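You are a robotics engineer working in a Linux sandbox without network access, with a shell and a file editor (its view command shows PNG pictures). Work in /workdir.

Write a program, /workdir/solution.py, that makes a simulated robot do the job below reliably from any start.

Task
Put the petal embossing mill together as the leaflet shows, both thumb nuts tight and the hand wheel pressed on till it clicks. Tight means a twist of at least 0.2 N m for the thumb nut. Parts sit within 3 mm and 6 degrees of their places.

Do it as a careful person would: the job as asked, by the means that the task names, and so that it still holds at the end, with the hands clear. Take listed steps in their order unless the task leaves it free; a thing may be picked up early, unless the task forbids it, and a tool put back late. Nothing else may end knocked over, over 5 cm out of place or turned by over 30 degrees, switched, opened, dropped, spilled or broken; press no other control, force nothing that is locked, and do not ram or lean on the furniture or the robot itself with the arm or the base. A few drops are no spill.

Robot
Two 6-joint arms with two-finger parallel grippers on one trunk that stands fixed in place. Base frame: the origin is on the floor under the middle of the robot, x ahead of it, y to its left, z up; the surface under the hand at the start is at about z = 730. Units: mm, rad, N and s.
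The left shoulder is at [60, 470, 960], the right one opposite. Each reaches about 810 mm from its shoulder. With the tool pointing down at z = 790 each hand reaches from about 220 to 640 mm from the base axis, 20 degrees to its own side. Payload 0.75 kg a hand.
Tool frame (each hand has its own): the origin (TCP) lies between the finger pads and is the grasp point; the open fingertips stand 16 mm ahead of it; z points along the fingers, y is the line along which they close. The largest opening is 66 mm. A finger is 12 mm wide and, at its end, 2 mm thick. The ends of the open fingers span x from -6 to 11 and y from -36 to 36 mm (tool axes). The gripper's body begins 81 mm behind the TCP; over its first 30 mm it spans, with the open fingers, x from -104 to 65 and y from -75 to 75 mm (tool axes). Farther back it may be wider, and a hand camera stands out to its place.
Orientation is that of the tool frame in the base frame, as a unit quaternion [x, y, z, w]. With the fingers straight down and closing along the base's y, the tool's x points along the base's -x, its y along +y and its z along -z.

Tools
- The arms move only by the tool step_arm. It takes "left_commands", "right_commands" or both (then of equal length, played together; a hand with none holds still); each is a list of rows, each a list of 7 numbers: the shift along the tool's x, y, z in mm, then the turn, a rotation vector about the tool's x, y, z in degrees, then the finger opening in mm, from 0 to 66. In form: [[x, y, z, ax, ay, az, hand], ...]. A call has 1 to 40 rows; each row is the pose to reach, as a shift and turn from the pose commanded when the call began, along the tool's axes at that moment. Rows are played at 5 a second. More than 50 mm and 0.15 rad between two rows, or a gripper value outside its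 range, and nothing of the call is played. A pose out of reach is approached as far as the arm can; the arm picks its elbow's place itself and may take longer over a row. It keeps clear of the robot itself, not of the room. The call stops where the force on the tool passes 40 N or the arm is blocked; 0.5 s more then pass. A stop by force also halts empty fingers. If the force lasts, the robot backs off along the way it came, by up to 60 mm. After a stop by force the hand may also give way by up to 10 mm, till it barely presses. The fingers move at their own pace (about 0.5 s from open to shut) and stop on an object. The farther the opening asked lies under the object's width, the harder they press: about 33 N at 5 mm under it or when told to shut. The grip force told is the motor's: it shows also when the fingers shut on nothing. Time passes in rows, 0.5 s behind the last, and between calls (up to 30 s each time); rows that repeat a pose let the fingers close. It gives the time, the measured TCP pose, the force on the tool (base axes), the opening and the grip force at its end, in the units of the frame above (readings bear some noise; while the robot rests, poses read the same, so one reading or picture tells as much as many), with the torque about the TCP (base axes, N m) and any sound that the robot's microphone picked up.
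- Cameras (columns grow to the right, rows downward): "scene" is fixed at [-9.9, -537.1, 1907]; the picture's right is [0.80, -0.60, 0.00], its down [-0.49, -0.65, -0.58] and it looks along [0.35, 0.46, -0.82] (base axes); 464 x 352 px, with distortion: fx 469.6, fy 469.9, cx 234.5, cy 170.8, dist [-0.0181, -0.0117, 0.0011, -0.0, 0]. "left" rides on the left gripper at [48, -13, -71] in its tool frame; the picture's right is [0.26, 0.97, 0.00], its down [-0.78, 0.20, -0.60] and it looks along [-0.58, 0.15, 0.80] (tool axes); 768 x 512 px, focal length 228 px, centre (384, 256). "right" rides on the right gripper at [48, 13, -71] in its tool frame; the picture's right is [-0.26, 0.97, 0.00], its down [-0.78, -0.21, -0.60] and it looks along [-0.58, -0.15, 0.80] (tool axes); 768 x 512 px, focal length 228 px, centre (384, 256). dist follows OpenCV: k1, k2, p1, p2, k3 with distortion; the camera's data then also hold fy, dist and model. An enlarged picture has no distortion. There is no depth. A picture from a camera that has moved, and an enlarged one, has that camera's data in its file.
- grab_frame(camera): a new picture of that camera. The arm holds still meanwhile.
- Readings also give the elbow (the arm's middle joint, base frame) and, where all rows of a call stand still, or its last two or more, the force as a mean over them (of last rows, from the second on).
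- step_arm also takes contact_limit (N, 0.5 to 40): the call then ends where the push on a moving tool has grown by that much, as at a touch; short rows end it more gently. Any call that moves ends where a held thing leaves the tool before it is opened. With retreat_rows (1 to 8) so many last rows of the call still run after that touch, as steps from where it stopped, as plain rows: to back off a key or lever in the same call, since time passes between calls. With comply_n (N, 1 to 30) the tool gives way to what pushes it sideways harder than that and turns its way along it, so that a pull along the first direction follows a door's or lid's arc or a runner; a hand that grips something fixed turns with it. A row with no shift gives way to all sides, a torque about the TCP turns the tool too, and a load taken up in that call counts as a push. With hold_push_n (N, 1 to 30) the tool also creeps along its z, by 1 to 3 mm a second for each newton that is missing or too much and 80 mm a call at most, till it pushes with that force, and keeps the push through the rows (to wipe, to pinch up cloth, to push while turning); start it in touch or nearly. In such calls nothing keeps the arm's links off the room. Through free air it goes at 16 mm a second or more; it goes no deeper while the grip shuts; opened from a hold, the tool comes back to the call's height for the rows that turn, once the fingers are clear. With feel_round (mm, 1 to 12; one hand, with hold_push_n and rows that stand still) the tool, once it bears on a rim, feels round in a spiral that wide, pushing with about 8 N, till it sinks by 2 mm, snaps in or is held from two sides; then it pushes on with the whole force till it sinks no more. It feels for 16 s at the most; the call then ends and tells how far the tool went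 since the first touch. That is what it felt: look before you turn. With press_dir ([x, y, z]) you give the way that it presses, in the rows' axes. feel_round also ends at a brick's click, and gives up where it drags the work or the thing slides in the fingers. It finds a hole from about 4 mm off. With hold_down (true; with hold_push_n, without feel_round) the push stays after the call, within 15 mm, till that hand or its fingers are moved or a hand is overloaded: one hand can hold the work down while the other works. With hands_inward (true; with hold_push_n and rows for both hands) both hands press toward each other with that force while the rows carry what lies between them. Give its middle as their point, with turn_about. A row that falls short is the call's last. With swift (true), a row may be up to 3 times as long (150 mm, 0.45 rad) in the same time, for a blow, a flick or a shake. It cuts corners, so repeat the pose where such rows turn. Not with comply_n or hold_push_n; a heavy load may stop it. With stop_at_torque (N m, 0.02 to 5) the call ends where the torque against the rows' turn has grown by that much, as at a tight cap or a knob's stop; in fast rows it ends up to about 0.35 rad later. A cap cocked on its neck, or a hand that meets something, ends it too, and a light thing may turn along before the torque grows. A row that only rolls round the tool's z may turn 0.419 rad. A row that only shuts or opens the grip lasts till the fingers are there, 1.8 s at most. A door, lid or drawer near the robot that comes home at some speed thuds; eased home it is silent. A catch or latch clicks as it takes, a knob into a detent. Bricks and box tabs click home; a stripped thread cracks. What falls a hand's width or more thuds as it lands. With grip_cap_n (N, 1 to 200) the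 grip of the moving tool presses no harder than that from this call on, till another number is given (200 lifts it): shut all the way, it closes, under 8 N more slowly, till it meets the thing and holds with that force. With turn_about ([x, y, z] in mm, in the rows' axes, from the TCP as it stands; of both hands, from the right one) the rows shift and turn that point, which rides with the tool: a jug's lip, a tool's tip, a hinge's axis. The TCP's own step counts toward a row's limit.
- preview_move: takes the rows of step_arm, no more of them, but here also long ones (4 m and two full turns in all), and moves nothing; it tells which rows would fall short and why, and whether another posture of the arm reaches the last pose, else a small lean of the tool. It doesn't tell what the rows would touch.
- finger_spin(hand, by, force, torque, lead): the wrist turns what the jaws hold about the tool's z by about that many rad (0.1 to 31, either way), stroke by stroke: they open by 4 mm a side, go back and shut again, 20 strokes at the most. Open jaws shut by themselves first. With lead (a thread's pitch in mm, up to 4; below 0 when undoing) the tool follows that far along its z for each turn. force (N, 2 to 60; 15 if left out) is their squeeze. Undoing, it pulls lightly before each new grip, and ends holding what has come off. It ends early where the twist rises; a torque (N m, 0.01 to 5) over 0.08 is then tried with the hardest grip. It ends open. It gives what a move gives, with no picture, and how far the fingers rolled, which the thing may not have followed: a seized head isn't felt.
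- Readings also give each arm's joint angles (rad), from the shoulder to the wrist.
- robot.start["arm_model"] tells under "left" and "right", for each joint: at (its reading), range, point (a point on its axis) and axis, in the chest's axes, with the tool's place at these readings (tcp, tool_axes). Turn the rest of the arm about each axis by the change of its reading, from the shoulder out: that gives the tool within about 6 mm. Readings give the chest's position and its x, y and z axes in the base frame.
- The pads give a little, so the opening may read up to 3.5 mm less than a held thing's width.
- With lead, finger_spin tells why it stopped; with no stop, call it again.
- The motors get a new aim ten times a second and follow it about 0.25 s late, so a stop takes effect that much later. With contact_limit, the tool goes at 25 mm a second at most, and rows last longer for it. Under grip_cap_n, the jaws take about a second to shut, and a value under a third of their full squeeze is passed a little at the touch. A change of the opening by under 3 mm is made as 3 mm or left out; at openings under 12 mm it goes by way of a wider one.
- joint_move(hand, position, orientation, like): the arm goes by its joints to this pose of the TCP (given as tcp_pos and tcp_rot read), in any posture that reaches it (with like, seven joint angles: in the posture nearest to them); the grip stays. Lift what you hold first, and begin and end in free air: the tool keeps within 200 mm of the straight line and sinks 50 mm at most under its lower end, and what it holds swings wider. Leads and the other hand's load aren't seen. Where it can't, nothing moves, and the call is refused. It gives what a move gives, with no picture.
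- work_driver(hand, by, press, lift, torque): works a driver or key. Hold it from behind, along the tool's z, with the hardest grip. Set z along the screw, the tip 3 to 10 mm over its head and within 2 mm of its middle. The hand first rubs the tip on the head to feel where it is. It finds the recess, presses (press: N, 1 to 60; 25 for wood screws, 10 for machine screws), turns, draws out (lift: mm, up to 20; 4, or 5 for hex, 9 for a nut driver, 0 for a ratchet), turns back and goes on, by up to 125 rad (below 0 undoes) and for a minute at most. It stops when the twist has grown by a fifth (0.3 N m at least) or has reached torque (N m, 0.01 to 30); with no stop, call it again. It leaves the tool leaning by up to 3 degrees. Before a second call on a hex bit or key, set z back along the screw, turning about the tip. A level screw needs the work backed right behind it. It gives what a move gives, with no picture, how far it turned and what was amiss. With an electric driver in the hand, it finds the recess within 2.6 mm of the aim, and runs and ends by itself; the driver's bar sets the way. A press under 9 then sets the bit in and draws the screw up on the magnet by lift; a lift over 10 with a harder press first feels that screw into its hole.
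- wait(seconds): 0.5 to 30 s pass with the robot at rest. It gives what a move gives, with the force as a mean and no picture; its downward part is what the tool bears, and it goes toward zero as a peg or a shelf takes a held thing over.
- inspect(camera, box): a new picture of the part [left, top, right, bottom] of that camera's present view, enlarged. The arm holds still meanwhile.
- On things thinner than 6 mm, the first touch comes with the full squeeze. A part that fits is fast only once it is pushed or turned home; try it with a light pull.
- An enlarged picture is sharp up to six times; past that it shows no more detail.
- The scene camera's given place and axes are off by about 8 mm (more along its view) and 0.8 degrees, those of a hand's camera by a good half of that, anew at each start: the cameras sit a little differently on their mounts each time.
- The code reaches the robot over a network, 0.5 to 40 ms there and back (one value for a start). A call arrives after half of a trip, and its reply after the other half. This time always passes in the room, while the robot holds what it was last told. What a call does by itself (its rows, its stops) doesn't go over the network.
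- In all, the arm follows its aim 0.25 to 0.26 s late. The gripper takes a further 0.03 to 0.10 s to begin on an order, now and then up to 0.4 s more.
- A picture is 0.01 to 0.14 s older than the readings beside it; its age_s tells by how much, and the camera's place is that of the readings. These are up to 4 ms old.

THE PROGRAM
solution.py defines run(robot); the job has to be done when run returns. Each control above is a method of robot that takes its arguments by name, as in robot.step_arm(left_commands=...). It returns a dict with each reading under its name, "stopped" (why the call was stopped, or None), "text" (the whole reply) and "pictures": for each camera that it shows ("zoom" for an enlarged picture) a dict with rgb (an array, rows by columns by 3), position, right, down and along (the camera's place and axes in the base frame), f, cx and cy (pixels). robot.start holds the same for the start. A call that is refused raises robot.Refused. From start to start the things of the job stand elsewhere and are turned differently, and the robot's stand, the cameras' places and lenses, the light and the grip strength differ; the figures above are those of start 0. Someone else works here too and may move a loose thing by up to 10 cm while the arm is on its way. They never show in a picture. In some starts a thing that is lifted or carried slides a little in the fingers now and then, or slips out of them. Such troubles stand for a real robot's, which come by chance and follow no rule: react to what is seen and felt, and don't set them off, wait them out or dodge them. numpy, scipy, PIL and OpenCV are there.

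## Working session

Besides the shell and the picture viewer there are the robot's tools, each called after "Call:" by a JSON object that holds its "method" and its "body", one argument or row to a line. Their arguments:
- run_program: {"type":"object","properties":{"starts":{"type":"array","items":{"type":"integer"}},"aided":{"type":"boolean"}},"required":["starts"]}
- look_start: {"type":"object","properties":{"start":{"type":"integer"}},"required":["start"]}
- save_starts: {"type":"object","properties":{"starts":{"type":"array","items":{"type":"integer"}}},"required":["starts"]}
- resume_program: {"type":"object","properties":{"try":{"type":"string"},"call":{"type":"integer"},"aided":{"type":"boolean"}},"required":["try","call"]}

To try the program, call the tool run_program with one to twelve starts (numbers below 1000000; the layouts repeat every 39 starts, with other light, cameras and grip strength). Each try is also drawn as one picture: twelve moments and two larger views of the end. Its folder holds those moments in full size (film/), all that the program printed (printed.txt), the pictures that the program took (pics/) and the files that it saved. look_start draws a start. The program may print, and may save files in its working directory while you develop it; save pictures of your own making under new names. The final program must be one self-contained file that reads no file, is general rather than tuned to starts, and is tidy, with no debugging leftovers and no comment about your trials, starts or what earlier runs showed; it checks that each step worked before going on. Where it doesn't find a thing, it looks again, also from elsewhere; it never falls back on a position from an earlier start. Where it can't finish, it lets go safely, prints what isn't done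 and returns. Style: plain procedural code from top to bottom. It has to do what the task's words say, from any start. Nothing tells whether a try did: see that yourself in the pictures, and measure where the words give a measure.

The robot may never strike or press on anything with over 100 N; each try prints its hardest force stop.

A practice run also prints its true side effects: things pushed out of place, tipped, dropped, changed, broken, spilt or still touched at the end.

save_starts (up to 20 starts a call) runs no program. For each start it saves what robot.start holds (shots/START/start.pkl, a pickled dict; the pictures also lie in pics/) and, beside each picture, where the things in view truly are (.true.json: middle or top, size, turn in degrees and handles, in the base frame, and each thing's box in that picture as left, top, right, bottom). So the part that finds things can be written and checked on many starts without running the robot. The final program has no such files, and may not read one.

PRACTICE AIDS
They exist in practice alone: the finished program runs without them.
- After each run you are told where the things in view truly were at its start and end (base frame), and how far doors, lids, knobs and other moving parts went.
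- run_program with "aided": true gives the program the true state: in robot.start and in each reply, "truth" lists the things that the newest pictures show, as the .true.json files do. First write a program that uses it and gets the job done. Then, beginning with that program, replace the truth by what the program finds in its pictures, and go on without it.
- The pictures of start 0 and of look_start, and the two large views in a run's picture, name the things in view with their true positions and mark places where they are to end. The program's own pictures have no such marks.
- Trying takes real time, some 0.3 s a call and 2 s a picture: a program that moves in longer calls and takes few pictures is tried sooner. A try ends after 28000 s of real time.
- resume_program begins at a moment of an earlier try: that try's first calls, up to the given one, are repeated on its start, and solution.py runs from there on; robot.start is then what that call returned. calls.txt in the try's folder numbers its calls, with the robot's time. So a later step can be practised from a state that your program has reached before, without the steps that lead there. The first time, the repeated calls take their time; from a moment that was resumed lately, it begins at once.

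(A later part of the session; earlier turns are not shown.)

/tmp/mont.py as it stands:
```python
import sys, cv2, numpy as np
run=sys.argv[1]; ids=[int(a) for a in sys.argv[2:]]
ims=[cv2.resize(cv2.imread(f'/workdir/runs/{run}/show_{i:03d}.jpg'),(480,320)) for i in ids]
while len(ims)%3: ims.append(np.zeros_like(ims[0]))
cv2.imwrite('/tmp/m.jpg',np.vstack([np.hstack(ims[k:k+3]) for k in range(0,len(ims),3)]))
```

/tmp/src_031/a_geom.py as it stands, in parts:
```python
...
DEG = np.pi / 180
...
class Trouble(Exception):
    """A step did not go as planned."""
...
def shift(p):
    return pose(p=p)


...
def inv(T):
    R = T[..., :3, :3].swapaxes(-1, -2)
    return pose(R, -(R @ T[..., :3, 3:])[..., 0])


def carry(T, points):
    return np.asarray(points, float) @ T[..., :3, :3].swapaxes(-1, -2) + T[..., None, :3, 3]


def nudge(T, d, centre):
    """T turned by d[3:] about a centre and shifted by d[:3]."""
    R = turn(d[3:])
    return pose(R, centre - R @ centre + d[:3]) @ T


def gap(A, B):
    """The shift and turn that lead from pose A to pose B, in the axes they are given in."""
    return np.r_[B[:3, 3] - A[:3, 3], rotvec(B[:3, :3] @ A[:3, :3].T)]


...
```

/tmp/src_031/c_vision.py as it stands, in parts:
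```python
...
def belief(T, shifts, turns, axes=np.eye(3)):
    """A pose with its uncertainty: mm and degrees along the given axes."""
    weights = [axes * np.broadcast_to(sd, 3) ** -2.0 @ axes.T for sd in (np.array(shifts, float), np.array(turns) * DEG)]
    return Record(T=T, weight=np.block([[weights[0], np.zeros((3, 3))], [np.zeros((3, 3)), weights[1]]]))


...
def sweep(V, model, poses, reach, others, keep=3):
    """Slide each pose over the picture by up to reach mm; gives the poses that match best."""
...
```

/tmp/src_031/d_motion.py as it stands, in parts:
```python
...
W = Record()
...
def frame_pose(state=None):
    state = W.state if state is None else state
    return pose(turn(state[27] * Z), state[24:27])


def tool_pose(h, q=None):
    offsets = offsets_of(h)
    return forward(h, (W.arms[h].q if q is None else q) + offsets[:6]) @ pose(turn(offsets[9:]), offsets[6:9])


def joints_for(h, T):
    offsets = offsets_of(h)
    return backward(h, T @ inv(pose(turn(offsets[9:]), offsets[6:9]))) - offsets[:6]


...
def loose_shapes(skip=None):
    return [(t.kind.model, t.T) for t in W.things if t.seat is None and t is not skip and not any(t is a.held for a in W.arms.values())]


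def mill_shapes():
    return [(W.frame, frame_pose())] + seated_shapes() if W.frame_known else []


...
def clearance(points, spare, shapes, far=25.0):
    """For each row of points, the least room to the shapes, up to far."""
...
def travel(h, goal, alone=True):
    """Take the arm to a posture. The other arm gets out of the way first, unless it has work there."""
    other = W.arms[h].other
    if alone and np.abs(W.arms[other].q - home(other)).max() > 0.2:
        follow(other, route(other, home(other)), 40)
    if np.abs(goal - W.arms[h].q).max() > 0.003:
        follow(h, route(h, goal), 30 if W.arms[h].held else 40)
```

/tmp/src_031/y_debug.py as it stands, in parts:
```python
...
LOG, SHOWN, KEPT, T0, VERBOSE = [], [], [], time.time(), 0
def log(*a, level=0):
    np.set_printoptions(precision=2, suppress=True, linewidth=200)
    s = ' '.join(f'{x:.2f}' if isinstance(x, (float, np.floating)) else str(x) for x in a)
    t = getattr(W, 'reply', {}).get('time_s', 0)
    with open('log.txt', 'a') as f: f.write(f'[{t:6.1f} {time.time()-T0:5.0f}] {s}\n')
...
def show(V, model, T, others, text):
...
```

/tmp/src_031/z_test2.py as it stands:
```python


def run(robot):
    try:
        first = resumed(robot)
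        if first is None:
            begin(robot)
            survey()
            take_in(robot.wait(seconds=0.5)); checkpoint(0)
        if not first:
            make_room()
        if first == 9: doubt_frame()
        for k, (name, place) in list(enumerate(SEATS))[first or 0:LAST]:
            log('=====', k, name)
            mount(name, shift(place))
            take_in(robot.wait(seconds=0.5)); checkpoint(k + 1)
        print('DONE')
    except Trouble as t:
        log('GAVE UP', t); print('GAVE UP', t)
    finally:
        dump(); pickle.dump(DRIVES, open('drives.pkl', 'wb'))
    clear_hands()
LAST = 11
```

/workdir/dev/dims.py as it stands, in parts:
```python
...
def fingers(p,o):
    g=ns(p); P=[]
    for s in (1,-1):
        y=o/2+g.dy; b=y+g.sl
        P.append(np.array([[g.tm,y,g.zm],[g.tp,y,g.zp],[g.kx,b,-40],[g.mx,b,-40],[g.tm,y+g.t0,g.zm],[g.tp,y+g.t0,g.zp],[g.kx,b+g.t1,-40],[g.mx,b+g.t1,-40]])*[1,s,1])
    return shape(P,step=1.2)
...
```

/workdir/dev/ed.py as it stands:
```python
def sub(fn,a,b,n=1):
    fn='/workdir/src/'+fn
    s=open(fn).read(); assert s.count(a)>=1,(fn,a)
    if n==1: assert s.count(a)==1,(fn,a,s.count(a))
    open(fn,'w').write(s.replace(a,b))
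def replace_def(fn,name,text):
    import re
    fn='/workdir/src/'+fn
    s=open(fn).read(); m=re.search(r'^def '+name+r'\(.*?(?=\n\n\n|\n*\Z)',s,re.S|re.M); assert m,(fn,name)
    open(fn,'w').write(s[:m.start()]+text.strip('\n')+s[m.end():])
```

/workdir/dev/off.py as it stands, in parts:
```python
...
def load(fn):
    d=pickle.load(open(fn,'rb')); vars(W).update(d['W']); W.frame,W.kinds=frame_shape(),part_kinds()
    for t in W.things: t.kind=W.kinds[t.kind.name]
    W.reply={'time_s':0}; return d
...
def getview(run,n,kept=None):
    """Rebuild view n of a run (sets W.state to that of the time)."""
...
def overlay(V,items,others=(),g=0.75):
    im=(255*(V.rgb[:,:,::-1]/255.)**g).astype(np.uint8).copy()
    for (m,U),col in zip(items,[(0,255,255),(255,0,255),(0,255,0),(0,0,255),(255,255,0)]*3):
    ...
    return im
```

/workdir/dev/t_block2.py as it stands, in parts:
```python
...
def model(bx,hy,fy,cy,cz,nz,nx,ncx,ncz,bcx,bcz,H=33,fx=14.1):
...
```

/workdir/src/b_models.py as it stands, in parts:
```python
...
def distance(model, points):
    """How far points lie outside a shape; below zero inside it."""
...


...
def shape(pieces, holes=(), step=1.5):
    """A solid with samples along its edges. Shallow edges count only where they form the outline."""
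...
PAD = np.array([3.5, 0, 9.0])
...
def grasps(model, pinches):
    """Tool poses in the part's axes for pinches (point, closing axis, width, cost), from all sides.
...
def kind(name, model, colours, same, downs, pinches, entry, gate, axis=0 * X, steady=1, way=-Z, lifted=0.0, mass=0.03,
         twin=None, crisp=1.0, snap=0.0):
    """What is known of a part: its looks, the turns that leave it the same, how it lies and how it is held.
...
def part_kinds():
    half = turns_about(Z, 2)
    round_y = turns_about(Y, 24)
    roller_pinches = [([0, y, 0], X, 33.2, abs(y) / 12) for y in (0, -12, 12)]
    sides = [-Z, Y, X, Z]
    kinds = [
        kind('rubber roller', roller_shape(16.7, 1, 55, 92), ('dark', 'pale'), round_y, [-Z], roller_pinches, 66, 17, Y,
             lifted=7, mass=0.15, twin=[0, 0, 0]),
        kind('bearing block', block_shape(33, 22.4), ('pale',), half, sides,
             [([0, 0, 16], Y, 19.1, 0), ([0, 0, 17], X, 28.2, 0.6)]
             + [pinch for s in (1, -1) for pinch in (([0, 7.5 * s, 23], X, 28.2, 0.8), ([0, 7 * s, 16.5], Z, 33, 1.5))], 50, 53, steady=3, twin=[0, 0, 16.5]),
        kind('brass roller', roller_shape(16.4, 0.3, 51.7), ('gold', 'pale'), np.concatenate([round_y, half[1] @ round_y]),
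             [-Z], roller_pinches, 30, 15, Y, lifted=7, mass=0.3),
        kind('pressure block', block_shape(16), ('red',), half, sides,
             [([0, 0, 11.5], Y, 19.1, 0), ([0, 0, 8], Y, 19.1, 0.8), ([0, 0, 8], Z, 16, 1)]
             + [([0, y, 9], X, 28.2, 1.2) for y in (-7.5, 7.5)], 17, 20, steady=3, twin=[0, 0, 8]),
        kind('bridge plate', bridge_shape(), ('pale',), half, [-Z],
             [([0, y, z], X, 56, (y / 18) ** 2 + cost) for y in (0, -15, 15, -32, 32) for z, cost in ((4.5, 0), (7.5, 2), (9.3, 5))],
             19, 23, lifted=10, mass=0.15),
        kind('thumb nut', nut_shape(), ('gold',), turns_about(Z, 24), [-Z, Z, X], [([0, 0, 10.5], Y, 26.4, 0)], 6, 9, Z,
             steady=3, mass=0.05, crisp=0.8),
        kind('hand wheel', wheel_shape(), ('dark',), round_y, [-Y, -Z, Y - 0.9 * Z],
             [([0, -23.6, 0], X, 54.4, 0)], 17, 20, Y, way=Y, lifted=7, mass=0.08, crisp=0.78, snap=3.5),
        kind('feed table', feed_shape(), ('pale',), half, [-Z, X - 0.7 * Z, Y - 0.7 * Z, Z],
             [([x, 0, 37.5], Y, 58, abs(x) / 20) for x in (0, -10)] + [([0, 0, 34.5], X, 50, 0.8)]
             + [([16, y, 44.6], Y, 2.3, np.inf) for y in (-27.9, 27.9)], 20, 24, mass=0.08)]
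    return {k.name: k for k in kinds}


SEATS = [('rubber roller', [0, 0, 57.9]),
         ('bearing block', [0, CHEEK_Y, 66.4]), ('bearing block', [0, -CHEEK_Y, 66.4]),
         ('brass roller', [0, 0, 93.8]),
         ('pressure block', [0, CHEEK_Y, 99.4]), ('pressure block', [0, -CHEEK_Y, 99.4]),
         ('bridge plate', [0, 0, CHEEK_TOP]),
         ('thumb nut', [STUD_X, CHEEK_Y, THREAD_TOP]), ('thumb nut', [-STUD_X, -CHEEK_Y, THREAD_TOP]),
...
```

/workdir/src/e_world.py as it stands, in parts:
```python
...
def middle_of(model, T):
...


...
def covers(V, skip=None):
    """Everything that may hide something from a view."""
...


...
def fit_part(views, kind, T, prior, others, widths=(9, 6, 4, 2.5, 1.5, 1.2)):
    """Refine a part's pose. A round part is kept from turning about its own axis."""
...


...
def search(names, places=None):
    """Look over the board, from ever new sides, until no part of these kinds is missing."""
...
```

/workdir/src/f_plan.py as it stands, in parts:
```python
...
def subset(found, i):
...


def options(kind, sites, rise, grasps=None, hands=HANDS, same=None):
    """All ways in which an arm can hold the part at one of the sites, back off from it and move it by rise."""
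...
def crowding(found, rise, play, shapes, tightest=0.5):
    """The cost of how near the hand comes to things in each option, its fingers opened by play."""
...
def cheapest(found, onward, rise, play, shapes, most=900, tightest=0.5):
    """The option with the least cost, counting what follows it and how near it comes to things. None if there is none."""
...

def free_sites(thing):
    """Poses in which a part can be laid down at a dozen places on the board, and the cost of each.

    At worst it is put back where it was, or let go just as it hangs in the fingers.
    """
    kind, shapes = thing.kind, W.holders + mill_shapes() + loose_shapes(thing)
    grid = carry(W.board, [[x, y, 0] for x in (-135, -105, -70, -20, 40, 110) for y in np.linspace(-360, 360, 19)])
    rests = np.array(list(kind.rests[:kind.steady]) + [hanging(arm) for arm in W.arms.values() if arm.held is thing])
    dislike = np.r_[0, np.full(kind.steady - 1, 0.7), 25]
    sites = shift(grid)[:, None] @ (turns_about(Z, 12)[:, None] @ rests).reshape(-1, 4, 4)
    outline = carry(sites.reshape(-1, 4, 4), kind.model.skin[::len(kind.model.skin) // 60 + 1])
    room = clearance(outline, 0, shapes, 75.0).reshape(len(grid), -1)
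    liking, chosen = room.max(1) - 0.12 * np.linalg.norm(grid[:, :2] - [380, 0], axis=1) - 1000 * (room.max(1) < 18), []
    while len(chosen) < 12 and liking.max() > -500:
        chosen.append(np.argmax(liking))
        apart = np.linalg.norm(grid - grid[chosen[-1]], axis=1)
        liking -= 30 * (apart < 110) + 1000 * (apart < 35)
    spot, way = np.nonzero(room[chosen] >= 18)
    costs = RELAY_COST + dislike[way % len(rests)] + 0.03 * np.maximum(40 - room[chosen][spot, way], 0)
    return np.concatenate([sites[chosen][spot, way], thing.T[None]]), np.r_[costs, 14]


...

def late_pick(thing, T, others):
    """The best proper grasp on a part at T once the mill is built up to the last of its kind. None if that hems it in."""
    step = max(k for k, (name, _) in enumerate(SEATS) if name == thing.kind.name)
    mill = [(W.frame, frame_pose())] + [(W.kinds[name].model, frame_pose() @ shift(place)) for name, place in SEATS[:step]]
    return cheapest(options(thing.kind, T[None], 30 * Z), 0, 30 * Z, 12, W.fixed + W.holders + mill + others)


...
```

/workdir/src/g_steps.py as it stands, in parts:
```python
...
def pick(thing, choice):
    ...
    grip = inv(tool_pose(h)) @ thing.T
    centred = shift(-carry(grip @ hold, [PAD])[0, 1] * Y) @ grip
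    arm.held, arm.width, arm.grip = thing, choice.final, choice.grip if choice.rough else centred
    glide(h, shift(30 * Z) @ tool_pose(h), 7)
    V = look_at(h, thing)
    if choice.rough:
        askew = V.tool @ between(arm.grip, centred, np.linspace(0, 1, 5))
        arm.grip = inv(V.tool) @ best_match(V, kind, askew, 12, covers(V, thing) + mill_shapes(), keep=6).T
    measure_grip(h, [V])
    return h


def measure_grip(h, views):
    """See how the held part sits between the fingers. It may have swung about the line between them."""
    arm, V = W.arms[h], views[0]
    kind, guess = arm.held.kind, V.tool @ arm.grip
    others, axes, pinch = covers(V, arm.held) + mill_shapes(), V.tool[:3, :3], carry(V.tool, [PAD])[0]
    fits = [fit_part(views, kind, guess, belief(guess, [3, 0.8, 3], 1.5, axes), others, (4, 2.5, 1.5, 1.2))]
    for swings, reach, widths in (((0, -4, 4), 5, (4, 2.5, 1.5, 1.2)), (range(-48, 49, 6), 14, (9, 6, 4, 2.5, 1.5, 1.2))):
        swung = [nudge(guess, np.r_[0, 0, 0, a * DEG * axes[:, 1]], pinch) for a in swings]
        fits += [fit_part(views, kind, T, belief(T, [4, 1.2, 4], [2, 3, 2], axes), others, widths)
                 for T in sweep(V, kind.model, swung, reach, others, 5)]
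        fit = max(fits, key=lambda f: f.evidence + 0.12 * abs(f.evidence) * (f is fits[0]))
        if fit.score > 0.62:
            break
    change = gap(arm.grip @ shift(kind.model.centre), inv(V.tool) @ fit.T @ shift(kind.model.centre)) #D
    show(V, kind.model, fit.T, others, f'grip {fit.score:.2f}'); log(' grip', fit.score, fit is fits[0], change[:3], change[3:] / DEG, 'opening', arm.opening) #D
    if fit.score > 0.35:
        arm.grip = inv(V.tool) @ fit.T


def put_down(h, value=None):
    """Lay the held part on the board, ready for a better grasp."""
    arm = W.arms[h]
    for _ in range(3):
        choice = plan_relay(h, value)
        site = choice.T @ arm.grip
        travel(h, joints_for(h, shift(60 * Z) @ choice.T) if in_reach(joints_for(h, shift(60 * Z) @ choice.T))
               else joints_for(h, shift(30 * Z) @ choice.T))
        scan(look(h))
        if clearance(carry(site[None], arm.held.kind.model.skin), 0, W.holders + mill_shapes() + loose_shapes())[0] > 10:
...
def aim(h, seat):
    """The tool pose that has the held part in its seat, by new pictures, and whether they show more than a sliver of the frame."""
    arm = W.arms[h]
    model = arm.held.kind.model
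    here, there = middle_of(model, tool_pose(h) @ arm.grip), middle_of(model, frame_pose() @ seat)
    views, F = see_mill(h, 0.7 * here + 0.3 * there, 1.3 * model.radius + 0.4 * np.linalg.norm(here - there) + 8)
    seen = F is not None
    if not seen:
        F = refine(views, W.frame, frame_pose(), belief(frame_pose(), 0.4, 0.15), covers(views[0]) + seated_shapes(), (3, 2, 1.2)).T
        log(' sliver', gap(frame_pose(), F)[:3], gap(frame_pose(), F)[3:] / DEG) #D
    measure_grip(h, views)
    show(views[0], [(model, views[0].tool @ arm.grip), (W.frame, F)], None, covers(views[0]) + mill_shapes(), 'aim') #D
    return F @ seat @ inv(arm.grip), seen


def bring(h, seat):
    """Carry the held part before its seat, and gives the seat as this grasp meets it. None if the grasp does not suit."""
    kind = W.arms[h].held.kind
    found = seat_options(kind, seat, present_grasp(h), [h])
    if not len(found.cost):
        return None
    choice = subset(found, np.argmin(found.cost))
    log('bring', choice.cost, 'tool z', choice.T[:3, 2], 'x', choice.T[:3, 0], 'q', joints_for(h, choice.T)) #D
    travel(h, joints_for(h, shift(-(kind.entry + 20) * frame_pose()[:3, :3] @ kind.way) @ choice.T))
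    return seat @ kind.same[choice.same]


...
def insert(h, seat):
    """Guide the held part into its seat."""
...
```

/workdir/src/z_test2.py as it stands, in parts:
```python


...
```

```bash
cd /workdir; awk '/^def sweep/,0' src/c_vision.py; awk '/^def refine/,/^def sweep/' src/c_vision.py | head -60; cat dev/off.py | head -40
```

```text
def sweep(V, model, poses, reach, others, keep=3):
    """Slide each pose over the picture by up to reach mm; gives the poses that match best."""
    found, scale = [], None
    for T in poses:
        i = visible(V, model, T, others, 350)
        if len(i) < 12:
            continue
        points, x, pixels, n, length = traces(V, model, T, i)
        middle = x.mean(0)
        scale = scale or int(np.clip(round(max(reach, 6) * V.f / middle[2] / 11), 1, 8))
        maps, steps = edge_maps(V, scale), min(int(reach * V.f / middle[2] / scale) + 1, 20)
        s = np.arange(-steps, steps + 1)
        j = np.searchsorted(np.cumsum(length), np.linspace(0, length.sum(), 150, endpoint=False))
        direction = np.round(np.arctan2(n[j, 1], n[j, 0]) * 12 / np.pi).astype(int) % 12
        u, v = np.round((pixels[j] + 0.5) / scale + 0.5).astype(int).T[:, :, None, None]
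        votes = maps[direction[:, None, None], np.clip(v + s[:, None], 0, maps.shape[1] - 1),
                     np.clip(u + s, 0, maps.shape[2] - 1)].mean(0)
        for row, column in np.argwhere((votes == cv2.dilate(votes, np.ones((5, 5)))) & (votes > 0.88 * votes.max()))[:3]:
            ray = unit(middle / middle[2] + np.array([s[column], s[row], 0]) * scale / V.f)
            found.append((votes[row, column], shift(V.camera[:3, :3] @ (ray * np.linalg.norm(middle) - middle)) @ T))
    return [T for _, T in sorted(found, key=lambda f: -f[0])[:keep]]


def silhouette(V, shapes, grow=0):
    mask = np.zeros(V.size[::-1], np.uint8)
    for model, T in shapes:
        for P in model.pieces:
            pixels, x = project(V, carry(T, P))
            if (x[:, 2] > 1).sum() > 2 and x[:, 2].min() > -25:
                cv2.fillConvexPoly(mask, cv2.convexHull(np.clip(pixels, -9000, 9000).round().astype(np.int32)), 1)
    return (cv2.dilate(mask, np.ones((2 * grow + 1,) * 2)) if grow else mask) > 0


def chroma(rgb):
    light = np.log(cv2.GaussianBlur(rgb.astype(np.float32), (0, 0), 0.8) + 6)
    return np.dstack([light[..., 0] - light[..., 1], light[..., 2] - light[..., 1], light.max(2)])


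def board_tint(rgb, otherwise):
    tint = chroma(rgb)[::3, ::3]
    purple = (tint[..., 1] > 0.08) & (np.abs(tint[..., 0] - 0.15) < 0.25) & (tint[..., 2] > 4)
    return np.median(tint[purple], 0) if purple.mean() > 0.03 else otherwise


def colours(V):
    """Masks of the colours that matter, judged against the purple of the board."""
    if 'colours' not in V.maps:
        red, blue, light = np.moveaxis(chroma(V.rgb) - board_tint(V.rgb, V.tint), 2, 0)
        grey = (red + 0.2 * blue < -0.075) & (red > -0.3) & (blue < -0.16) & (blue > -0.55)
        gold = (red < 0.45) & ((blue < -1.02) | ((blue < -0.7) & (red < 0)))
        n, glare = cv2.connectedComponents(cv2.dilate((V.rgb.min(2) > 225).astype(np.uint8), np.ones((5, 5))))
        gold |= (glare > 0) & (np.bincount(glare[gold], minlength=n) > 2 * np.sqrt(np.bincount(glare.ravel(), minlength=n)))[glare]
        V.maps['colours'] = dict(
            teal=red < -0.35, red=(red > 0.45) & (blue > -0.9), gold=gold, pale=grey & (light > -0.45),
            dark=(light < -0.5) & (np.abs(red + 0.05) < 0.2) & (blue > -0.5) & (grey | (light < -0.8)),
            wood=(blue < -0.42) & (red > 0.03) & (red < 0.45) & ~gold, board=(blue > -0.13) & (np.abs(red) < 0.15) & (light > -0.8))
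    return V.maps['colours']


def coverage(V, model, T, names, others):
    """How much of a shape's outline has its colours, how much of a rim round it has them too, and how much is in view."""
    whole = silhouette(V, [(model, T)])
    depth = np.linalg.norm(carry(T, [model.centre])[0] - V.eye)
    probes = carry(T, model.centre + 0.9 * (model.skin[::len(model.skin) // 40 + 1] - model.centre))
    clear = ~silhouette(V, [(m, U) for m, U in others if hidden(m, U, V.eye, probes, 0).any()], 2)
    mask = np.any([colours(V)[n] for n in names], 0)
    rim = cv2.dilate(whole.astype(np.uint8), np.ones((2 * int(3 * V.f / depth) + 3,) * 2)).astype(bool) & ~whole & clear
    inside = whole & clear
    return mask[inside].sum() / (inside.sum() + 1), mask[rim].sum() / (rim.sum() + 1), inside.sum() / (whole.sum() + 1)
def refine(views, model, T, prior, others, widths=(6, 4, 2.5, 1.5, 1.2)):
    """Pull a shape's edges onto those of the pictures. The score is the share of edges found;
    the evidence also grows with their number.
    """
    for width in widths:
        centre, rows = carry(T, [model.centre])[0], []
        for V in views:
            i = visible(V, model, T, others)
            if len(i) > 5:
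                points, x, pixels, n, length = traces(V, model, T, i)
                g = (V.f / x[:, 2:] * np.c_[n, -(n * x[:, :2]).sum(1) / x[:, 2]]) @ V.camera[:3, :3].T
                rows.append((np.c_[g, np.cross(points - centre, g)], length, *edges_across(V, pixels, n, int(3 * width + 2))))
        if not rows:
            return Record(T=T, score=0.0, evidence=0.0, weight=prior.weight)
        J, length, where, strength = map(np.concatenate, zip(*rows))
        drift, d = gap(prior.T @ shift(model.centre), T @ shift(model.centre)), np.zeros(6)
        for _ in range(6):
            match = strength * np.exp(-(where - (J @ d)[:, None]) ** 2 / (2 * width ** 2))
            total = match.sum(1)
            k = np.minimum(length, 8) / 8 * total / (total + 0.15) * 0.3 / width ** 2
            weight = J.T @ (k[:, None] * J) + prior.weight
            d = np.linalg.solve(weight, J.T @ (k * (match * where).sum(1) / (total + 1e-9)) - prior.weight @ drift)
        T = nudge(T, d, centre)
    return Record(T=T, score=match.max(1) @ length / length.sum(), evidence=(match.max(1) - 0.4) @ length, weight=weight)


def edge_maps(V, scale):
    """Edge strength for twelve directions, in a reduced picture."""
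    if scale not in V.maps:
        small = cv2.resize(V.smooth, None, fx=1 / scale, fy=1 / scale, interpolation=cv2.INTER_AREA)
        gx, gy = cv2.Sobel(small, -1, 1, 0) / 8, cv2.Sobel(small, -1, 0, 1) / 8
        xx, yy, xy = (gx * gx).sum(2), (gy * gy).sum(2), (gx * gy).sum(2)
        angle, strength = np.arctan2(2 * xy, xx - yy), (xx + yy) / (xx + yy + 25)
        maps = [strength * np.maximum(np.cos(angle - k * np.pi / 6), 0) ** 2 for k in range(12)]
        V.maps[scale] = np.array([np.pad(cv2.GaussianBlur(m, (0, 0), 0.9), 1) for m in maps], np.float32)
    return V.maps[scale]


def sweep(V, model, poses, reach, others, keep=3):
import sys,time,pickle,os; sys.path[:0]=['/workdir','/workdir/dev']
import numpy as np, solution as S
from solution import *
np.set_printoptions(precision=2,suppress=True,linewidth=200)
def load(fn):
    d=pickle.load(open(fn,'rb')); vars(W).update(d['W']); W.frame,W.kinds=frame_shape(),part_kinds()
    for t in W.things: t.kind=W.kinds[t.kind.name]
    W.reply={'time_s':0}; return d
S.log=lambda *a,**k: print(*[f'{x:.2f}' if isinstance(x,float) else x for x in a])
import glob,json
S.show=lambda *a,**k: None
OFFS={}
def getview(run,n,kept=None):
    """Rebuild view n of a run (sets W.state to that of the time)."""
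    kept=kept or pickle.load(open(f'/workdir/runs/{run}/state.pkl','rb'))['kept']
    fs=[f for f in sorted(glob.glob(f'/workdir/runs/{run}/pics/*.png'),key=lambda f:int(os.path.basename(f).split('_')[0])) if not os.path.basename(f).startswith('000')]
    k=kept[n]
    if run not in OFFS:
        F=[json.load(open(f[:-3]+'json'))['f'] for f in fs]
        OFFS[run]=max(range(-6,7),key=lambda o:sum(0<=i-o<len(F) and abs(F[i-o]-kk['f'])<1 for i,kk in enumerate(kept)))
    off=OFFS[run]
    f=fs[n-off] if n>=off else f'/workdir/runs/{run}/pics/000_{k["hand"]}.png'
    j=json.load(open(f[:-3]+'json')); assert abs(j['f']-k['f'])<1,(f,j['f'],k['f'])
    j['rgb']=cv2.imread(f)[:,:,::-1].copy()
    V=view(j,np.eye(4)); V.hand,V.tint,V.q,V.gripper,V.n=k['hand'],k['tint'],k['q'],gripper(k['opening'],1),n
    W.state=k['state'].copy(); return place_view(V)
def overlay(V,items,others=(),g=0.75):
    im=(255*(V.rgb[:,:,::-1]/255.)**g).astype(np.uint8).copy()
    for (m,U),col in zip(items,[(0,255,255),(255,0,255),(0,255,0),(0,0,255),(255,255,0)]*3):
        oth=list(others)+[o for o in items if o[1] is not U]
        for p in project(V,carry(U,m.at[visible(V,m,U,oth,900)]))[0]: cv2.circle(im,tuple(np.round(p*16).astype(int)),12,col,-1,cv2.LINE_AA,4)
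    return im
```

```bash
cd /workdir; python3 /tmp/mont.py 034_start35 215 218 220 221 223 224; cat src/y_debug.py | head -54
```

```text
import pickle, time, os
LOG, SHOWN, KEPT, T0, VERBOSE = [], [], [], time.time(), 0
def log(*a, level=0):
    np.set_printoptions(precision=2, suppress=True, linewidth=200)
    s = ' '.join(f'{x:.2f}' if isinstance(x, (float, np.floating)) else str(x) for x in a)
    t = getattr(W, 'reply', {}).get('time_s', 0)
    with open('log.txt', 'a') as f: f.write(f'[{t:6.1f} {time.time()-T0:5.0f}] {s}\n')
def keep(V):
    V.n = len(KEPT); KEPT.append(dict(n=V.n, hand=V.hand, q=V.q, f=V.f, c=V.c, opening=W.arms[V.hand].opening, state=W.state.copy(), tint=V.tint, t=W.reply.get('time_s')))
FITS = []
def show(V, model, T, others, text):
    FITS.append((getattr(V, 'n', -1), text, T if T is not None else [U for m, U in model], V.camera))
    im = (255 * (V.rgb[:, :, ::-1] / 255.) ** 0.75).astype(np.uint8).copy()
    for m, U, col in [(model, T, (0, 255, 255))] if not isinstance(model, list) else [(m, U, c) for (m, U), c in zip(model, [(0, 255, 255), (255, 0, 255), (0, 255, 0)])]:
        oth = [o for o in others if o[0] is not m or np.abs(o[1] - U).max() > 10]
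        for p in project(V, carry(U, m.at[visible(V, m, U, oth, 700)]))[0]:
            cv2.circle(im, tuple(np.round(p * 16).astype(int)), 14, col, -1, cv2.LINE_AA, 4)
    cv2.putText(im, f'{len(SHOWN)} v{getattr(V,"n",-1)} {text}', (5, 28), 0, 0.9, (0, 0, 0), 5); cv2.putText(im, f'{len(SHOWN)} v{getattr(V,"n",-1)} {text}', (5, 28), 0, 0.9, (0, 255, 255), 2)
    cv2.imwrite(f'show_{len(SHOWN):03d}.jpg', im, [1, 80]); SHOWN.append(text); log(f'  show {len(SHOWN)-1} v{getattr(V,"n",-1)}', text)
def dump(name='state.pkl'):
    d = {k: v for k, v in vars(W).items() if k not in ('robot', 'reply')}
    pickle.dump(dict(W=d, kept=KEPT, fits=FITS), open(name, 'wb'))
DRIVES = []
def note_drive(h, learn):
    a = W.arms[h]
    DRIVES.append(dict(h=h, learn=learn, way=a.way.copy(), aim=a.aim, goal=a.goal, q=a.q.copy(), mass=a.held.kind.mass if a.held else 0, force=a.force, t=W.reply['time_s']))
def checkpoint(k):
    log('CHECKPOINT', k, 'time', W.reply['time_s'])
    dump(f'state_{k}.pkl'); pickle.dump(DRIVES, open('drives.pkl', 'wb'))
def restore(robot, fn):
    d = pickle.load(open(fn, 'rb'))['W']
    vars(W).update(d); W.robot, W.frame, W.kinds = robot, frame_shape(), part_kinds()
    for t in W.things: t.kind = W.kinds[t.kind.name]
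    W.heard = ''
    take_in(robot.wait(seconds=0.5))
def resumed(robot):
    """Restores the checkpoint named in /workdir/dev/resume.txt if this is a resumed try; gives the next step."""
    if robot.start['time_s'] < 1: return None
    import glob, re
    for run in open('/workdir/dev/resume.txt').read().split():
        for m in re.finditer(r'CHECKPOINT (\d+) time ([\d.]+)', open(f'/workdir/runs/{run}/log.txt').read()):
            if abs(float(m[2]) - robot.start['time_s']) < 0.06:
                restore(robot, f'/workdir/runs/{run}/state_{m[1]}.pkl'); log('resumed', run, m[1])
                return int(m[1])
    raise RuntimeError(f'no checkpoint at {robot.start["time_s"]}')
def truth_log(h):
    if 'truth' in W.robot.start:
        r = W.robot.inspect(camera=h, box=[234, 156, 534, 356])
        log('   truth', [(t['name'][:5], t['centre'], t.get('yaw'), t.get('tilt')) for t in r.get('truth', []) if t['name'] in ('thumb nut', 'mill frame', 'hand wheel', 'rubber roller') and t['centre'][2] > 780])
def hear(reply):
    odd = [l for l in reply.get('text', '').split('\n') if any(w in l.lower() for w in ('heard',))]
    if odd: log('SOUND', odd, repr(reply.get('heard')))
```

View /tmp/m.jpg

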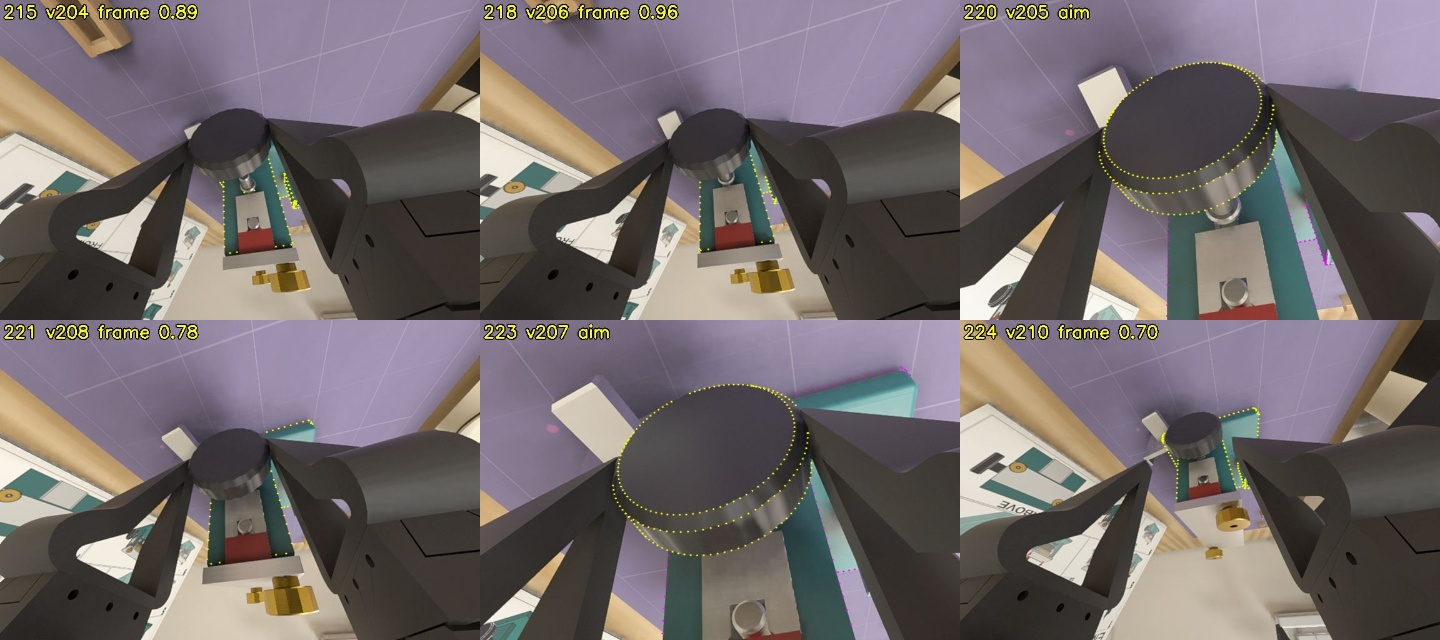

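```bash
cd /workdir; python3 - <<'EOF'
import cv2,glob,numpy as np
fs=sorted(glob.glob('runs/034_start35/film/*.png'))
ims=[cv2.imread(f) for f in fs]
print(ims[0].shape)
H,Wd=ims[0].shape[:2]
c=[cv2.resize(i[int(.42*H):int(.72*H),int(.52*Wd):int(.82*Wd)],(360,270),interpolation=cv2.INTER_CUBIC) for i in ims]
cv2.imwrite('/tmp/m.jpg',np.vstack([np.hstack(c[k:k+4]) for k in (0,4,8)]))
EOF
```

```text
(400, 640, 3)
```

View /tmp/m.jpg

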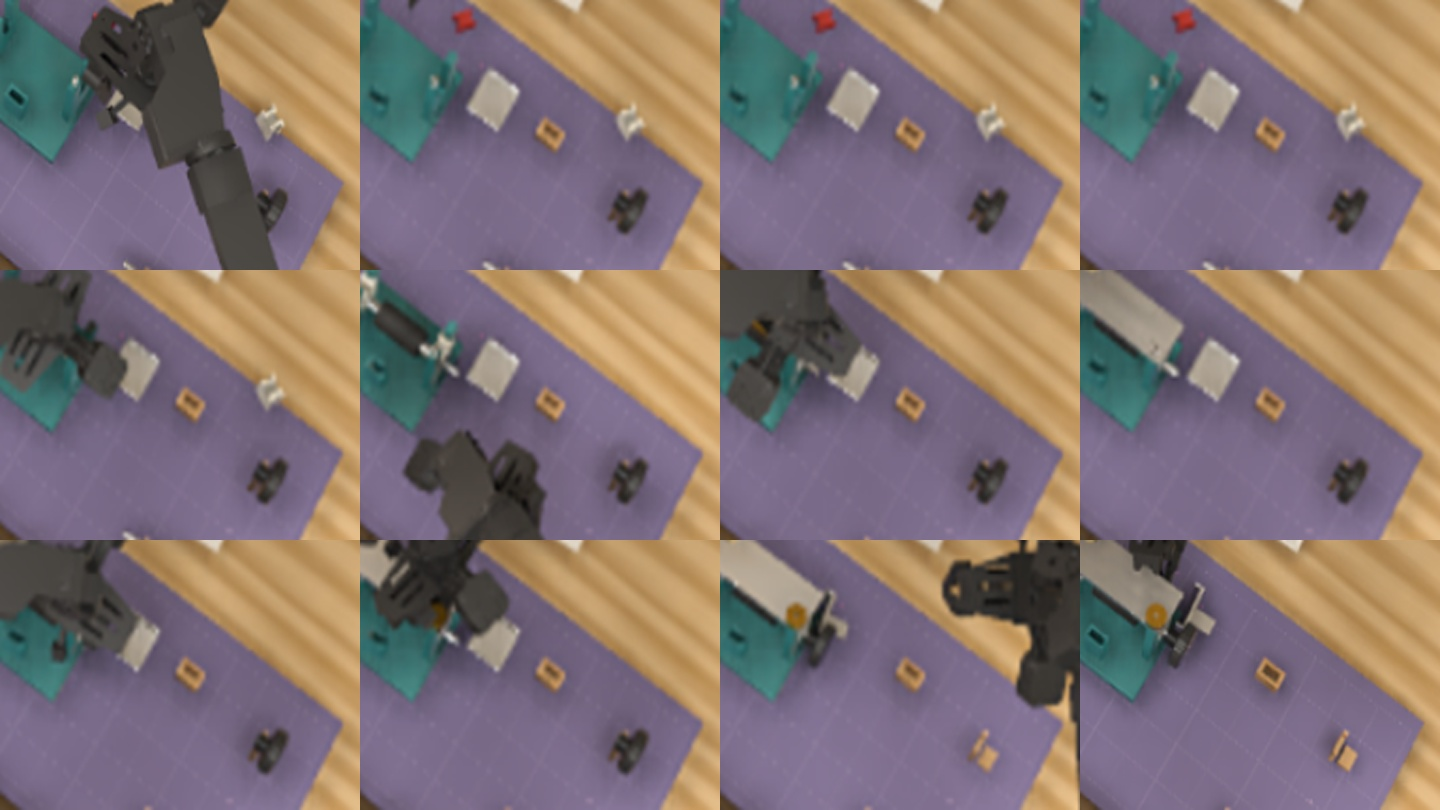

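```bash
cd /workdir; cat > /tmp/slips.py <<'EOF'
import re,glob
for f in sorted(glob.glob('/workdir/runs/03[014]_start*/log.txt'))+sorted(glob.glob('/workdir/runs/029_start*/log.txt')):
    L=open(f).read().split('\n'); g=None
    for i,l in enumerate(L):
        if ' gripped ' in l: g=i
        if 'TROUBLE' in l and ('slipped' in l or 'left the' in l or 'leaves' in l):
            last=[x for x in L[g:i] if re.search('bring|relay plan|gripped|arrive|advance|peek',x)][-1]
            nxt=[x for x in L[i:i+25] if 'found' in x][:1]
            print(f.split('/')[3],'dt %.1f'%(float(l[1:7])-float(L[g][1:7])),l[15:75],'|',last[15:30],'|',nxt and nxt[0][15:70])
EOF
python3 /tmp/slips.py; for n in 23 28 29 30 31 32 33 34 38; do echo "== $n: $(grep TROUBLE runs/034_start$n/log.txt | cut -c24-75 | tr '\n' ';')"; done
```

```text
030_start13 dt 5.1 TROUBLE the left arm was stopped: stopped in row 6 (left han | bring 0.71 tool | found bridge plate [596.64 251.33 751.54] up [-0.26 -0.
030_start17 dt 2.8 TROUBLE the right arm was stopped: stopped in row 6 (right h |  gripped 33.10  | found brass roller [ 336.59 -263.89  762.91] up [-0.09 
030_start17 dt 2.7 TROUBLE the left arm was stopped: stopped in row 6 (left han |  gripped 57.20  | found feed table [295.24  52.46 757.19] up [-0.01  0.  
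030_start17 dt 2.8 TROUBLE the left arm was stopped: stopped in row 6 (left han |  gripped 57.20  | found feed table [269.27  51.46 747.64] up [-0.92 -0.  
030_start19 dt 4.8 TROUBLE the left arm was stopped: stopped in row 5 (left han | bring 0.11 tool | found bridge plate [576.65 422.55 754.29] up [ 0. -0.  
030_start19 dt 5.7 TROUBLE the right arm was stopped: stopped in row 5 (right h | relay plan 3.67 | found feed table [ 613.75 -114.22  760.59] up [ 0.01 -0
030_start6 dt 6.0 TROUBLE the right arm was stopped: stopped in row 8 (right h | bring 0.41 tool | found feed table [ 567.47 -167.38  752.97] up [-0.   -0
031_start13 dt 4.7 TROUBLE the left arm was stopped: stopped in row 4 (left han | bring 0.37 tool | found rubber roller [476.7  297.95 756.22] up [-0.09  0
031_start13 dt 2.8 TROUBLE the left arm was stopped: stopped in row 6 (left han |  gripped 55.40  | found bridge plate [573.85 304.25 754.12] up [-0.01 -0.
031_start8 dt 4.6 TROUBLE the right arm was stopped: stopped in row 5 (right h | bring 0.14 tool | found hand wheel [ 471.54 -226.95  759.39] up [ 0.02 -0
029_start11 dt 4.2 TROUBLE the left arm was stopped: stopped in row 2 (left han | bring 0.17 tool | found brass roller [361.58 -13.38 757.57] up [-0.09 -0.
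029_start16 dt 2.7 TROUBLE the left arm was stopped: stopped in row 6 (left han |  gripped 33.30  | found brass roller [ 283.41 -160.47  764.29] up [-0.09 
029_start19 dt 2.7 TROUBLE the left arm was stopped: stopped in row 6 (left han |  gripped 33.30  | found brass roller [ 388.93 -111.22  766.11] up [-0.09 
== 23: the feed table is not where it was;
== 28: the feed table lies differently now;
== 29: the feed table is not where it was;
== 30: the feed table is not where it was;the feed table is not where it was;the feed table lies differently now;
== 31: 
== 32: the feed table is not where it was;the feed table lies differently now;
== 33: the feed table is not where it was;
== 34: the rubber roller lies differently now;
== 38: 
```

```bash
cd /workdir; cat dev/ed.py; cat > /tmp/e1.py <<'EOF'
import sys; sys.path.insert(0,'/workdir/dev')
from ed import *
sub('b_models.py', "steady=3, mass=0.05, crisp=0.8),", "steady=3, mass=0.05, twin=[0, 0, 10], crisp=0.8),")
replace_def('f_plan.py', 'late_pick', '''def late_pick(thing, T, others):
    """The best proper grasp on a part at T once its turn has come. None if the mill then hems it in, or if it is in the way before."""
    if clearance(carry(T[None], thing.kind.model.skin), 0, later_mill(thing.kind, 0)[1:] + later_mill(thing.kind, 1)[1:])[0] < 18:
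        return None
    return cheapest(options(thing.kind, T[None], 30 * Z), 0, 30 * Z, 12, W.fixed + W.holders + later_mill(thing.kind, 0) + others)
''')
sub('f_plan.py', 'def free_sites(thing):', '''def later_mill(kind, back):
    """The frame, then the parts that go in before the last of this kind: in their seats, or back where they enter."""
    step = max(k for k, (name, _) in enumerate(SEATS) if name == kind.name)
    earlier = [(W.kinds[name], place) for name, place in SEATS[:step]]
    return [(W.frame, frame_pose())] + [(k.model, frame_pose() @ shift(place - back * (k.entry + 20) * k.way)) for k, place in earlier]


def free_sites(thing):''')
sub('f_plan.py', "kind, shapes = thing.kind, W.holders + mill_shapes() + loose_shapes(thing)\n", "kind, shapes = thing.kind, W.holders + later_mill(thing.kind, 0) + later_mill(thing.kind, 1)[1:] + loose_shapes(thing)\n")
EOF
python3 /tmp/e1.py; ./build.sh z_test2.py; cat > /tmp/t1.py <<'EOF'
from off import *
for f in sorted(glob.glob('/workdir/runs/03[014]_start*/state_0.pkl'))+sorted(glob.glob('/workdir/runs/029_start*/state_0.pkl')):
    load(f); out=[]
    for t in W.things:
        c=clearance(carry(t.T[None], t.kind.model.skin), 0, later_mill(t.kind, 0)[1:] + later_mill(t.kind, 1)[1:],45.)[0]
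        if c<45: out.append((t.kind.name,round(c), carry(inv(frame_pose()),[middle_of(t.kind.model,t.T)])[0].round()))
    if out: print(f.split('/')[3],out)
EOF
cd dev; cp /tmp/t1.py t_lane.py; timeout 550 python3 t_lane.py
```

```text
def sub(fn,a,b,n=1):
    fn='/workdir/src/'+fn
    s=open(fn).read(); assert s.count(a)>=1,(fn,a)
    if n==1: assert s.count(a)==1,(fn,a,s.count(a))
    open(fn,'w').write(s.replace(a,b))
def replace_def(fn,name,text):
    import re
    fn='/workdir/src/'+fn
    s=open(fn).read(); m=re.search(r'^def '+name+r'\(.*?(?=\n\n\n|\n*\Z)',s,re.S|re.M); assert m,(fn,name)
    open(fn,'w').write(s[:m.start()]+text.strip('\n')+s[m.end():])
2163 ../solution.py
030_start12 [('thumb nut', 37, array([   6., -126.,    7.]))]
030_start19 [('bearing block', 44, array([ 73., 117.,  17.]))]
030_start6 [('pressure block', 37, array([  21., -128.,    7.]))]
030_start7 [('bearing block', 35, array([ -16., -130.,   16.]))]
030_start8 [('feed table', 21, array([  77., -128.,   21.]))]
030_start9 [('feed table', 21, array([  83., -156.,   20.]))]
031_start20 [('feed table', 40, array([  92., -184.,   22.]))]
031_start21 [('bearing block', 28, array([  39., -109.,   17.]))]
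031_start23 [('feed table', 37, array([  92., -122.,   19.]))]
031_start25 [('feed table', 10, array([  55., -157.,   22.]))]
031_start28 [('feed table', -8, array([  17., -163.,   21.]))]
031_start47 [('feed table', 22, array([  77., -122.,   18.]))]
031_start8 [('feed table', 21, array([  77., -128.,   21.]))]
034_start23 [('feed table', 37, array([  92., -122.,   19.]))]
034_start28 [('feed table', -8, array([  17., -164.,   21.]))]
034_start29 [('feed table', 17, array([  48., -172.,   19.]))]
034_start31 [('bearing block', 33, array([-47., 107.,  17.])), ('feed table', 20, array([  55., -184.,   20.]))]
034_start32 [('feed table', 1, array([  29., -170.,   21.]))]
034_start35 [('feed table', -7, array([  37., -129.,   20.]))]
029_start10 [('feed table', -7, array([  31., -125.,   21.]))]
029_start11 [('thumb nut', 34, array([  -0., -114.,    9.]))]
029_start18 [('bearing block', 17, array([  15., -101.,   17.]))]
029_start19 [('bearing block', 44, array([ 73., 118.,  17.]))]
029_start5 [('bearing block', 33, array([ 21., 111.,  17.])), ('feed table', 27, array([  73., -155.,   20.]))]
```

```bash
cd /workdir; cat > /tmp/e2.py <<'EOF'
import sys; sys.path.insert(0,'/workdir/dev')
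from ed import *
replace_def('g_steps.py','measure_grip','''def measure_grip(h, views):
    """See how the held part sits between the fingers. It may have slid along them and swung about the line between them."""
    arm, V = W.arms[h], views[0]
    kind, guess = arm.held.kind, V.tool @ arm.grip
    others, axes, pinch = covers(V, arm.held) + mill_shapes(), V.tool[:3, :3], carry(V.tool, [PAD])[0]
    fits = [fit_part(views, kind, guess, belief(guess, [3, 0.8, 3], 1.5, axes), others, (4, 2.5, 1.5, 1.2))]
    far, fine = (9, 6, 4, 2.5, 1.5, 1.2), (4, 2.5, 1.5, 1.2)
    for slide, swings, reach, widths in ((0, (0, -4, 4), 5, fine), *[(s, range(-48, 49, 6), 14, far) for s in (0, 13, 26)]):
        swung = [nudge(shift(slide * axes[:, 2]) @ guess, np.r_[0, 0, 0, a * DEG * axes[:, 1]], pinch) for a in swings]
        more = [fit_part(views, kind, T, belief(T, [4, 1.2, 4], [2, 3, 2], axes), others, widths)
                for T in sweep(V, kind.model, swung, reach, others, 5)]
        fits += [f for f in more if distance(kind.model, carry(inv(f.T), [pinch]))[0] < 14]
        fit = max(fits, key=lambda f: f.evidence + 0.12 * abs(f.evidence) * (f is fits[0]))
        if fit.score > 0.62:
            break
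    change = gap(arm.grip @ shift(kind.model.centre), inv(V.tool) @ fit.T @ shift(kind.model.centre)) #D
    show(V, kind.model, fit.T, others, f'grip {fit.score:.2f}'); log(' grip', fit.score, fit is fits[0], change[:3], change[3:] / DEG, 'opening', arm.opening) #D
    if fit.score > 0.35:
        arm.grip = inv(V.tool) @ fit.T


def held_fast(h):
    """Whether the pads are still near a place at which the held part is meant to be held."""
    arm, kind = W.arms[h], W.arms[h].held.kind
    places = carry(arm.grip @ kind.same[:, None] @ kind.grasps[np.isfinite(kind.costs)], [PAD])
    log('  off pinch', np.linalg.norm(places - PAD, axis=-1).min()) #D
    return np.linalg.norm(places - PAD, axis=-1).min() < 11
''')
sub('g_steps.py','''    return F @ seat @ inv(arm.grip), seen
''','''    T = F @ seat @ inv(arm.grip)
    if not held_fast(h) or np.linalg.norm(gap(tool_pose(h), T)[3:]) > 15 * DEG:
        raise Trouble(f'the {arm.held.kind.name} has shifted in the fingers')
    return T, seen
''')
sub('g_steps.py','''    if not len(found.cost):
        return None
    choice = subset(found, np.argmin(found.cost))
''','''    if not len(found.cost) or not held_fast(h):
        return None
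    rise = -(kind.entry + 20) * frame_pose()[:3, :3] @ kind.way
    choice = subset(found, np.argmin(found.cost + crowding(found, rise, 7, loose_shapes(), -50)))
''')
sub('g_steps.py',"travel(h, joints_for(h, shift(-(kind.entry + 20) * frame_pose()[:3, :3] @ kind.way) @ choice.T))","travel(h, joints_for(h, shift(rise) @ choice.T))")
EOF
python3 /tmp/e2.py; ./build.sh z_test2.py; grep -n "^def carry" -A5 src/a_geom.py; grep -n "^def distance" -A14 src/b_models.py; cat > dev/t_slide.py <<'EOF'
from off import *
run='034_start36'; d=load(f'/workdir/runs/{run}/state.pkl'); fits=d['fits']; kept=d['kept']
kind=W.kinds['feed table']; thing=Record(kind=kind,T=None,seat=None); W.things.append(thing)
arm=W.arms['left']; ims=[]
V=getview(run,218,kept); T0=fits[227][2]
V=getview(run,219,kept)
arm.held=thing; arm.opening=57; arm.width=58
arm.grip=inv(shift(-30*Z)@V.tool)@T0
for ns in ([219],[220,221],[224,225],[226,227],[228,229]):
    Vs=[getview(run,n,kept) for n in ns]; V=Vs[0]; t=time.time()
    measure_grip('left',Vs); print(held_fast('left'), time.time()-t)
    ims.append(cv2.resize(overlay(V,[(kind.model,V.tool@arm.grip)],covers(V,thing)),(480,320)))
ims.append(ims[0]*0)
cv2.imwrite('/tmp/m.jpg',np.vstack([np.hstack(ims[:3]),np.hstack(ims[3:])]))
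EOF
cd dev; python3 t_slide.py
```

```text
2177 ../solution.py
59:def carry(T, points):
60-    return np.asarray(points, float) @ T[..., :3, :3].swapaxes(-1, -2) + T[..., None, :3, 3]
61-
62-
63-def nudge(T, d, centre):
64-    """T turned by d[3:] about a centre and shifted by d[:3]."""
26:def distance(model, points):
27-    """How far points lie outside a shape; below zero inside it."""
28-    return np.maximum.reduceat(points @ model.planes[:, :3].T + model.planes[:, 3], model.first, axis=1).min(1)
29-
30-
31-def solid(pieces):
32-    planes = [np.unique(ConvexHull(P).equations.round(5), axis=0) for P in pieces]
33-    corners = np.vstack(pieces)
34-    low, high = corners.min(0), corners.max(0)
35-    return Record(pieces=pieces, planes=np.vstack(planes), first=np.cumsum([0] + [len(p) for p in planes[:-1]]),
36-                  corners=corners, low=low, high=high, centre=(low + high) / 2,
37-                  radius=np.linalg.norm(corners - (low + high) / 2, axis=1).max())
38-
39-
40-def shape(pieces, holes=(), step=1.5):
 grip 0.62 False [12.37  2.49 24.69] [ 0.12  0.25 -0.32] opening 57
  off pinch 20.58
False 0.47426342964172363
 grip 0.69 False [ 16.99   0.01 -10.62] [-0.66 37.09  0.05] opening 57
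  off pinch 15.26
False 0.42423295974731445
 grip 0.66 True [ 0.32 -0.06 -0.49] [0.19 0.54 0.06] opening 57
  off pinch 15.10
False 0.1770164966583252
 grip 0.74 False [ 2.39 -0.04 -8.2 ] [ 1.76 14.15  0.25] opening 57
  off pinch 10.76
True 0.4502537250518799
 grip 0.66 False [ 3.77  0.13 -8.7 ] [-1.07 23.83  0.78] opening 57
  off pinch 9.03
True 0.41770172119140625
```

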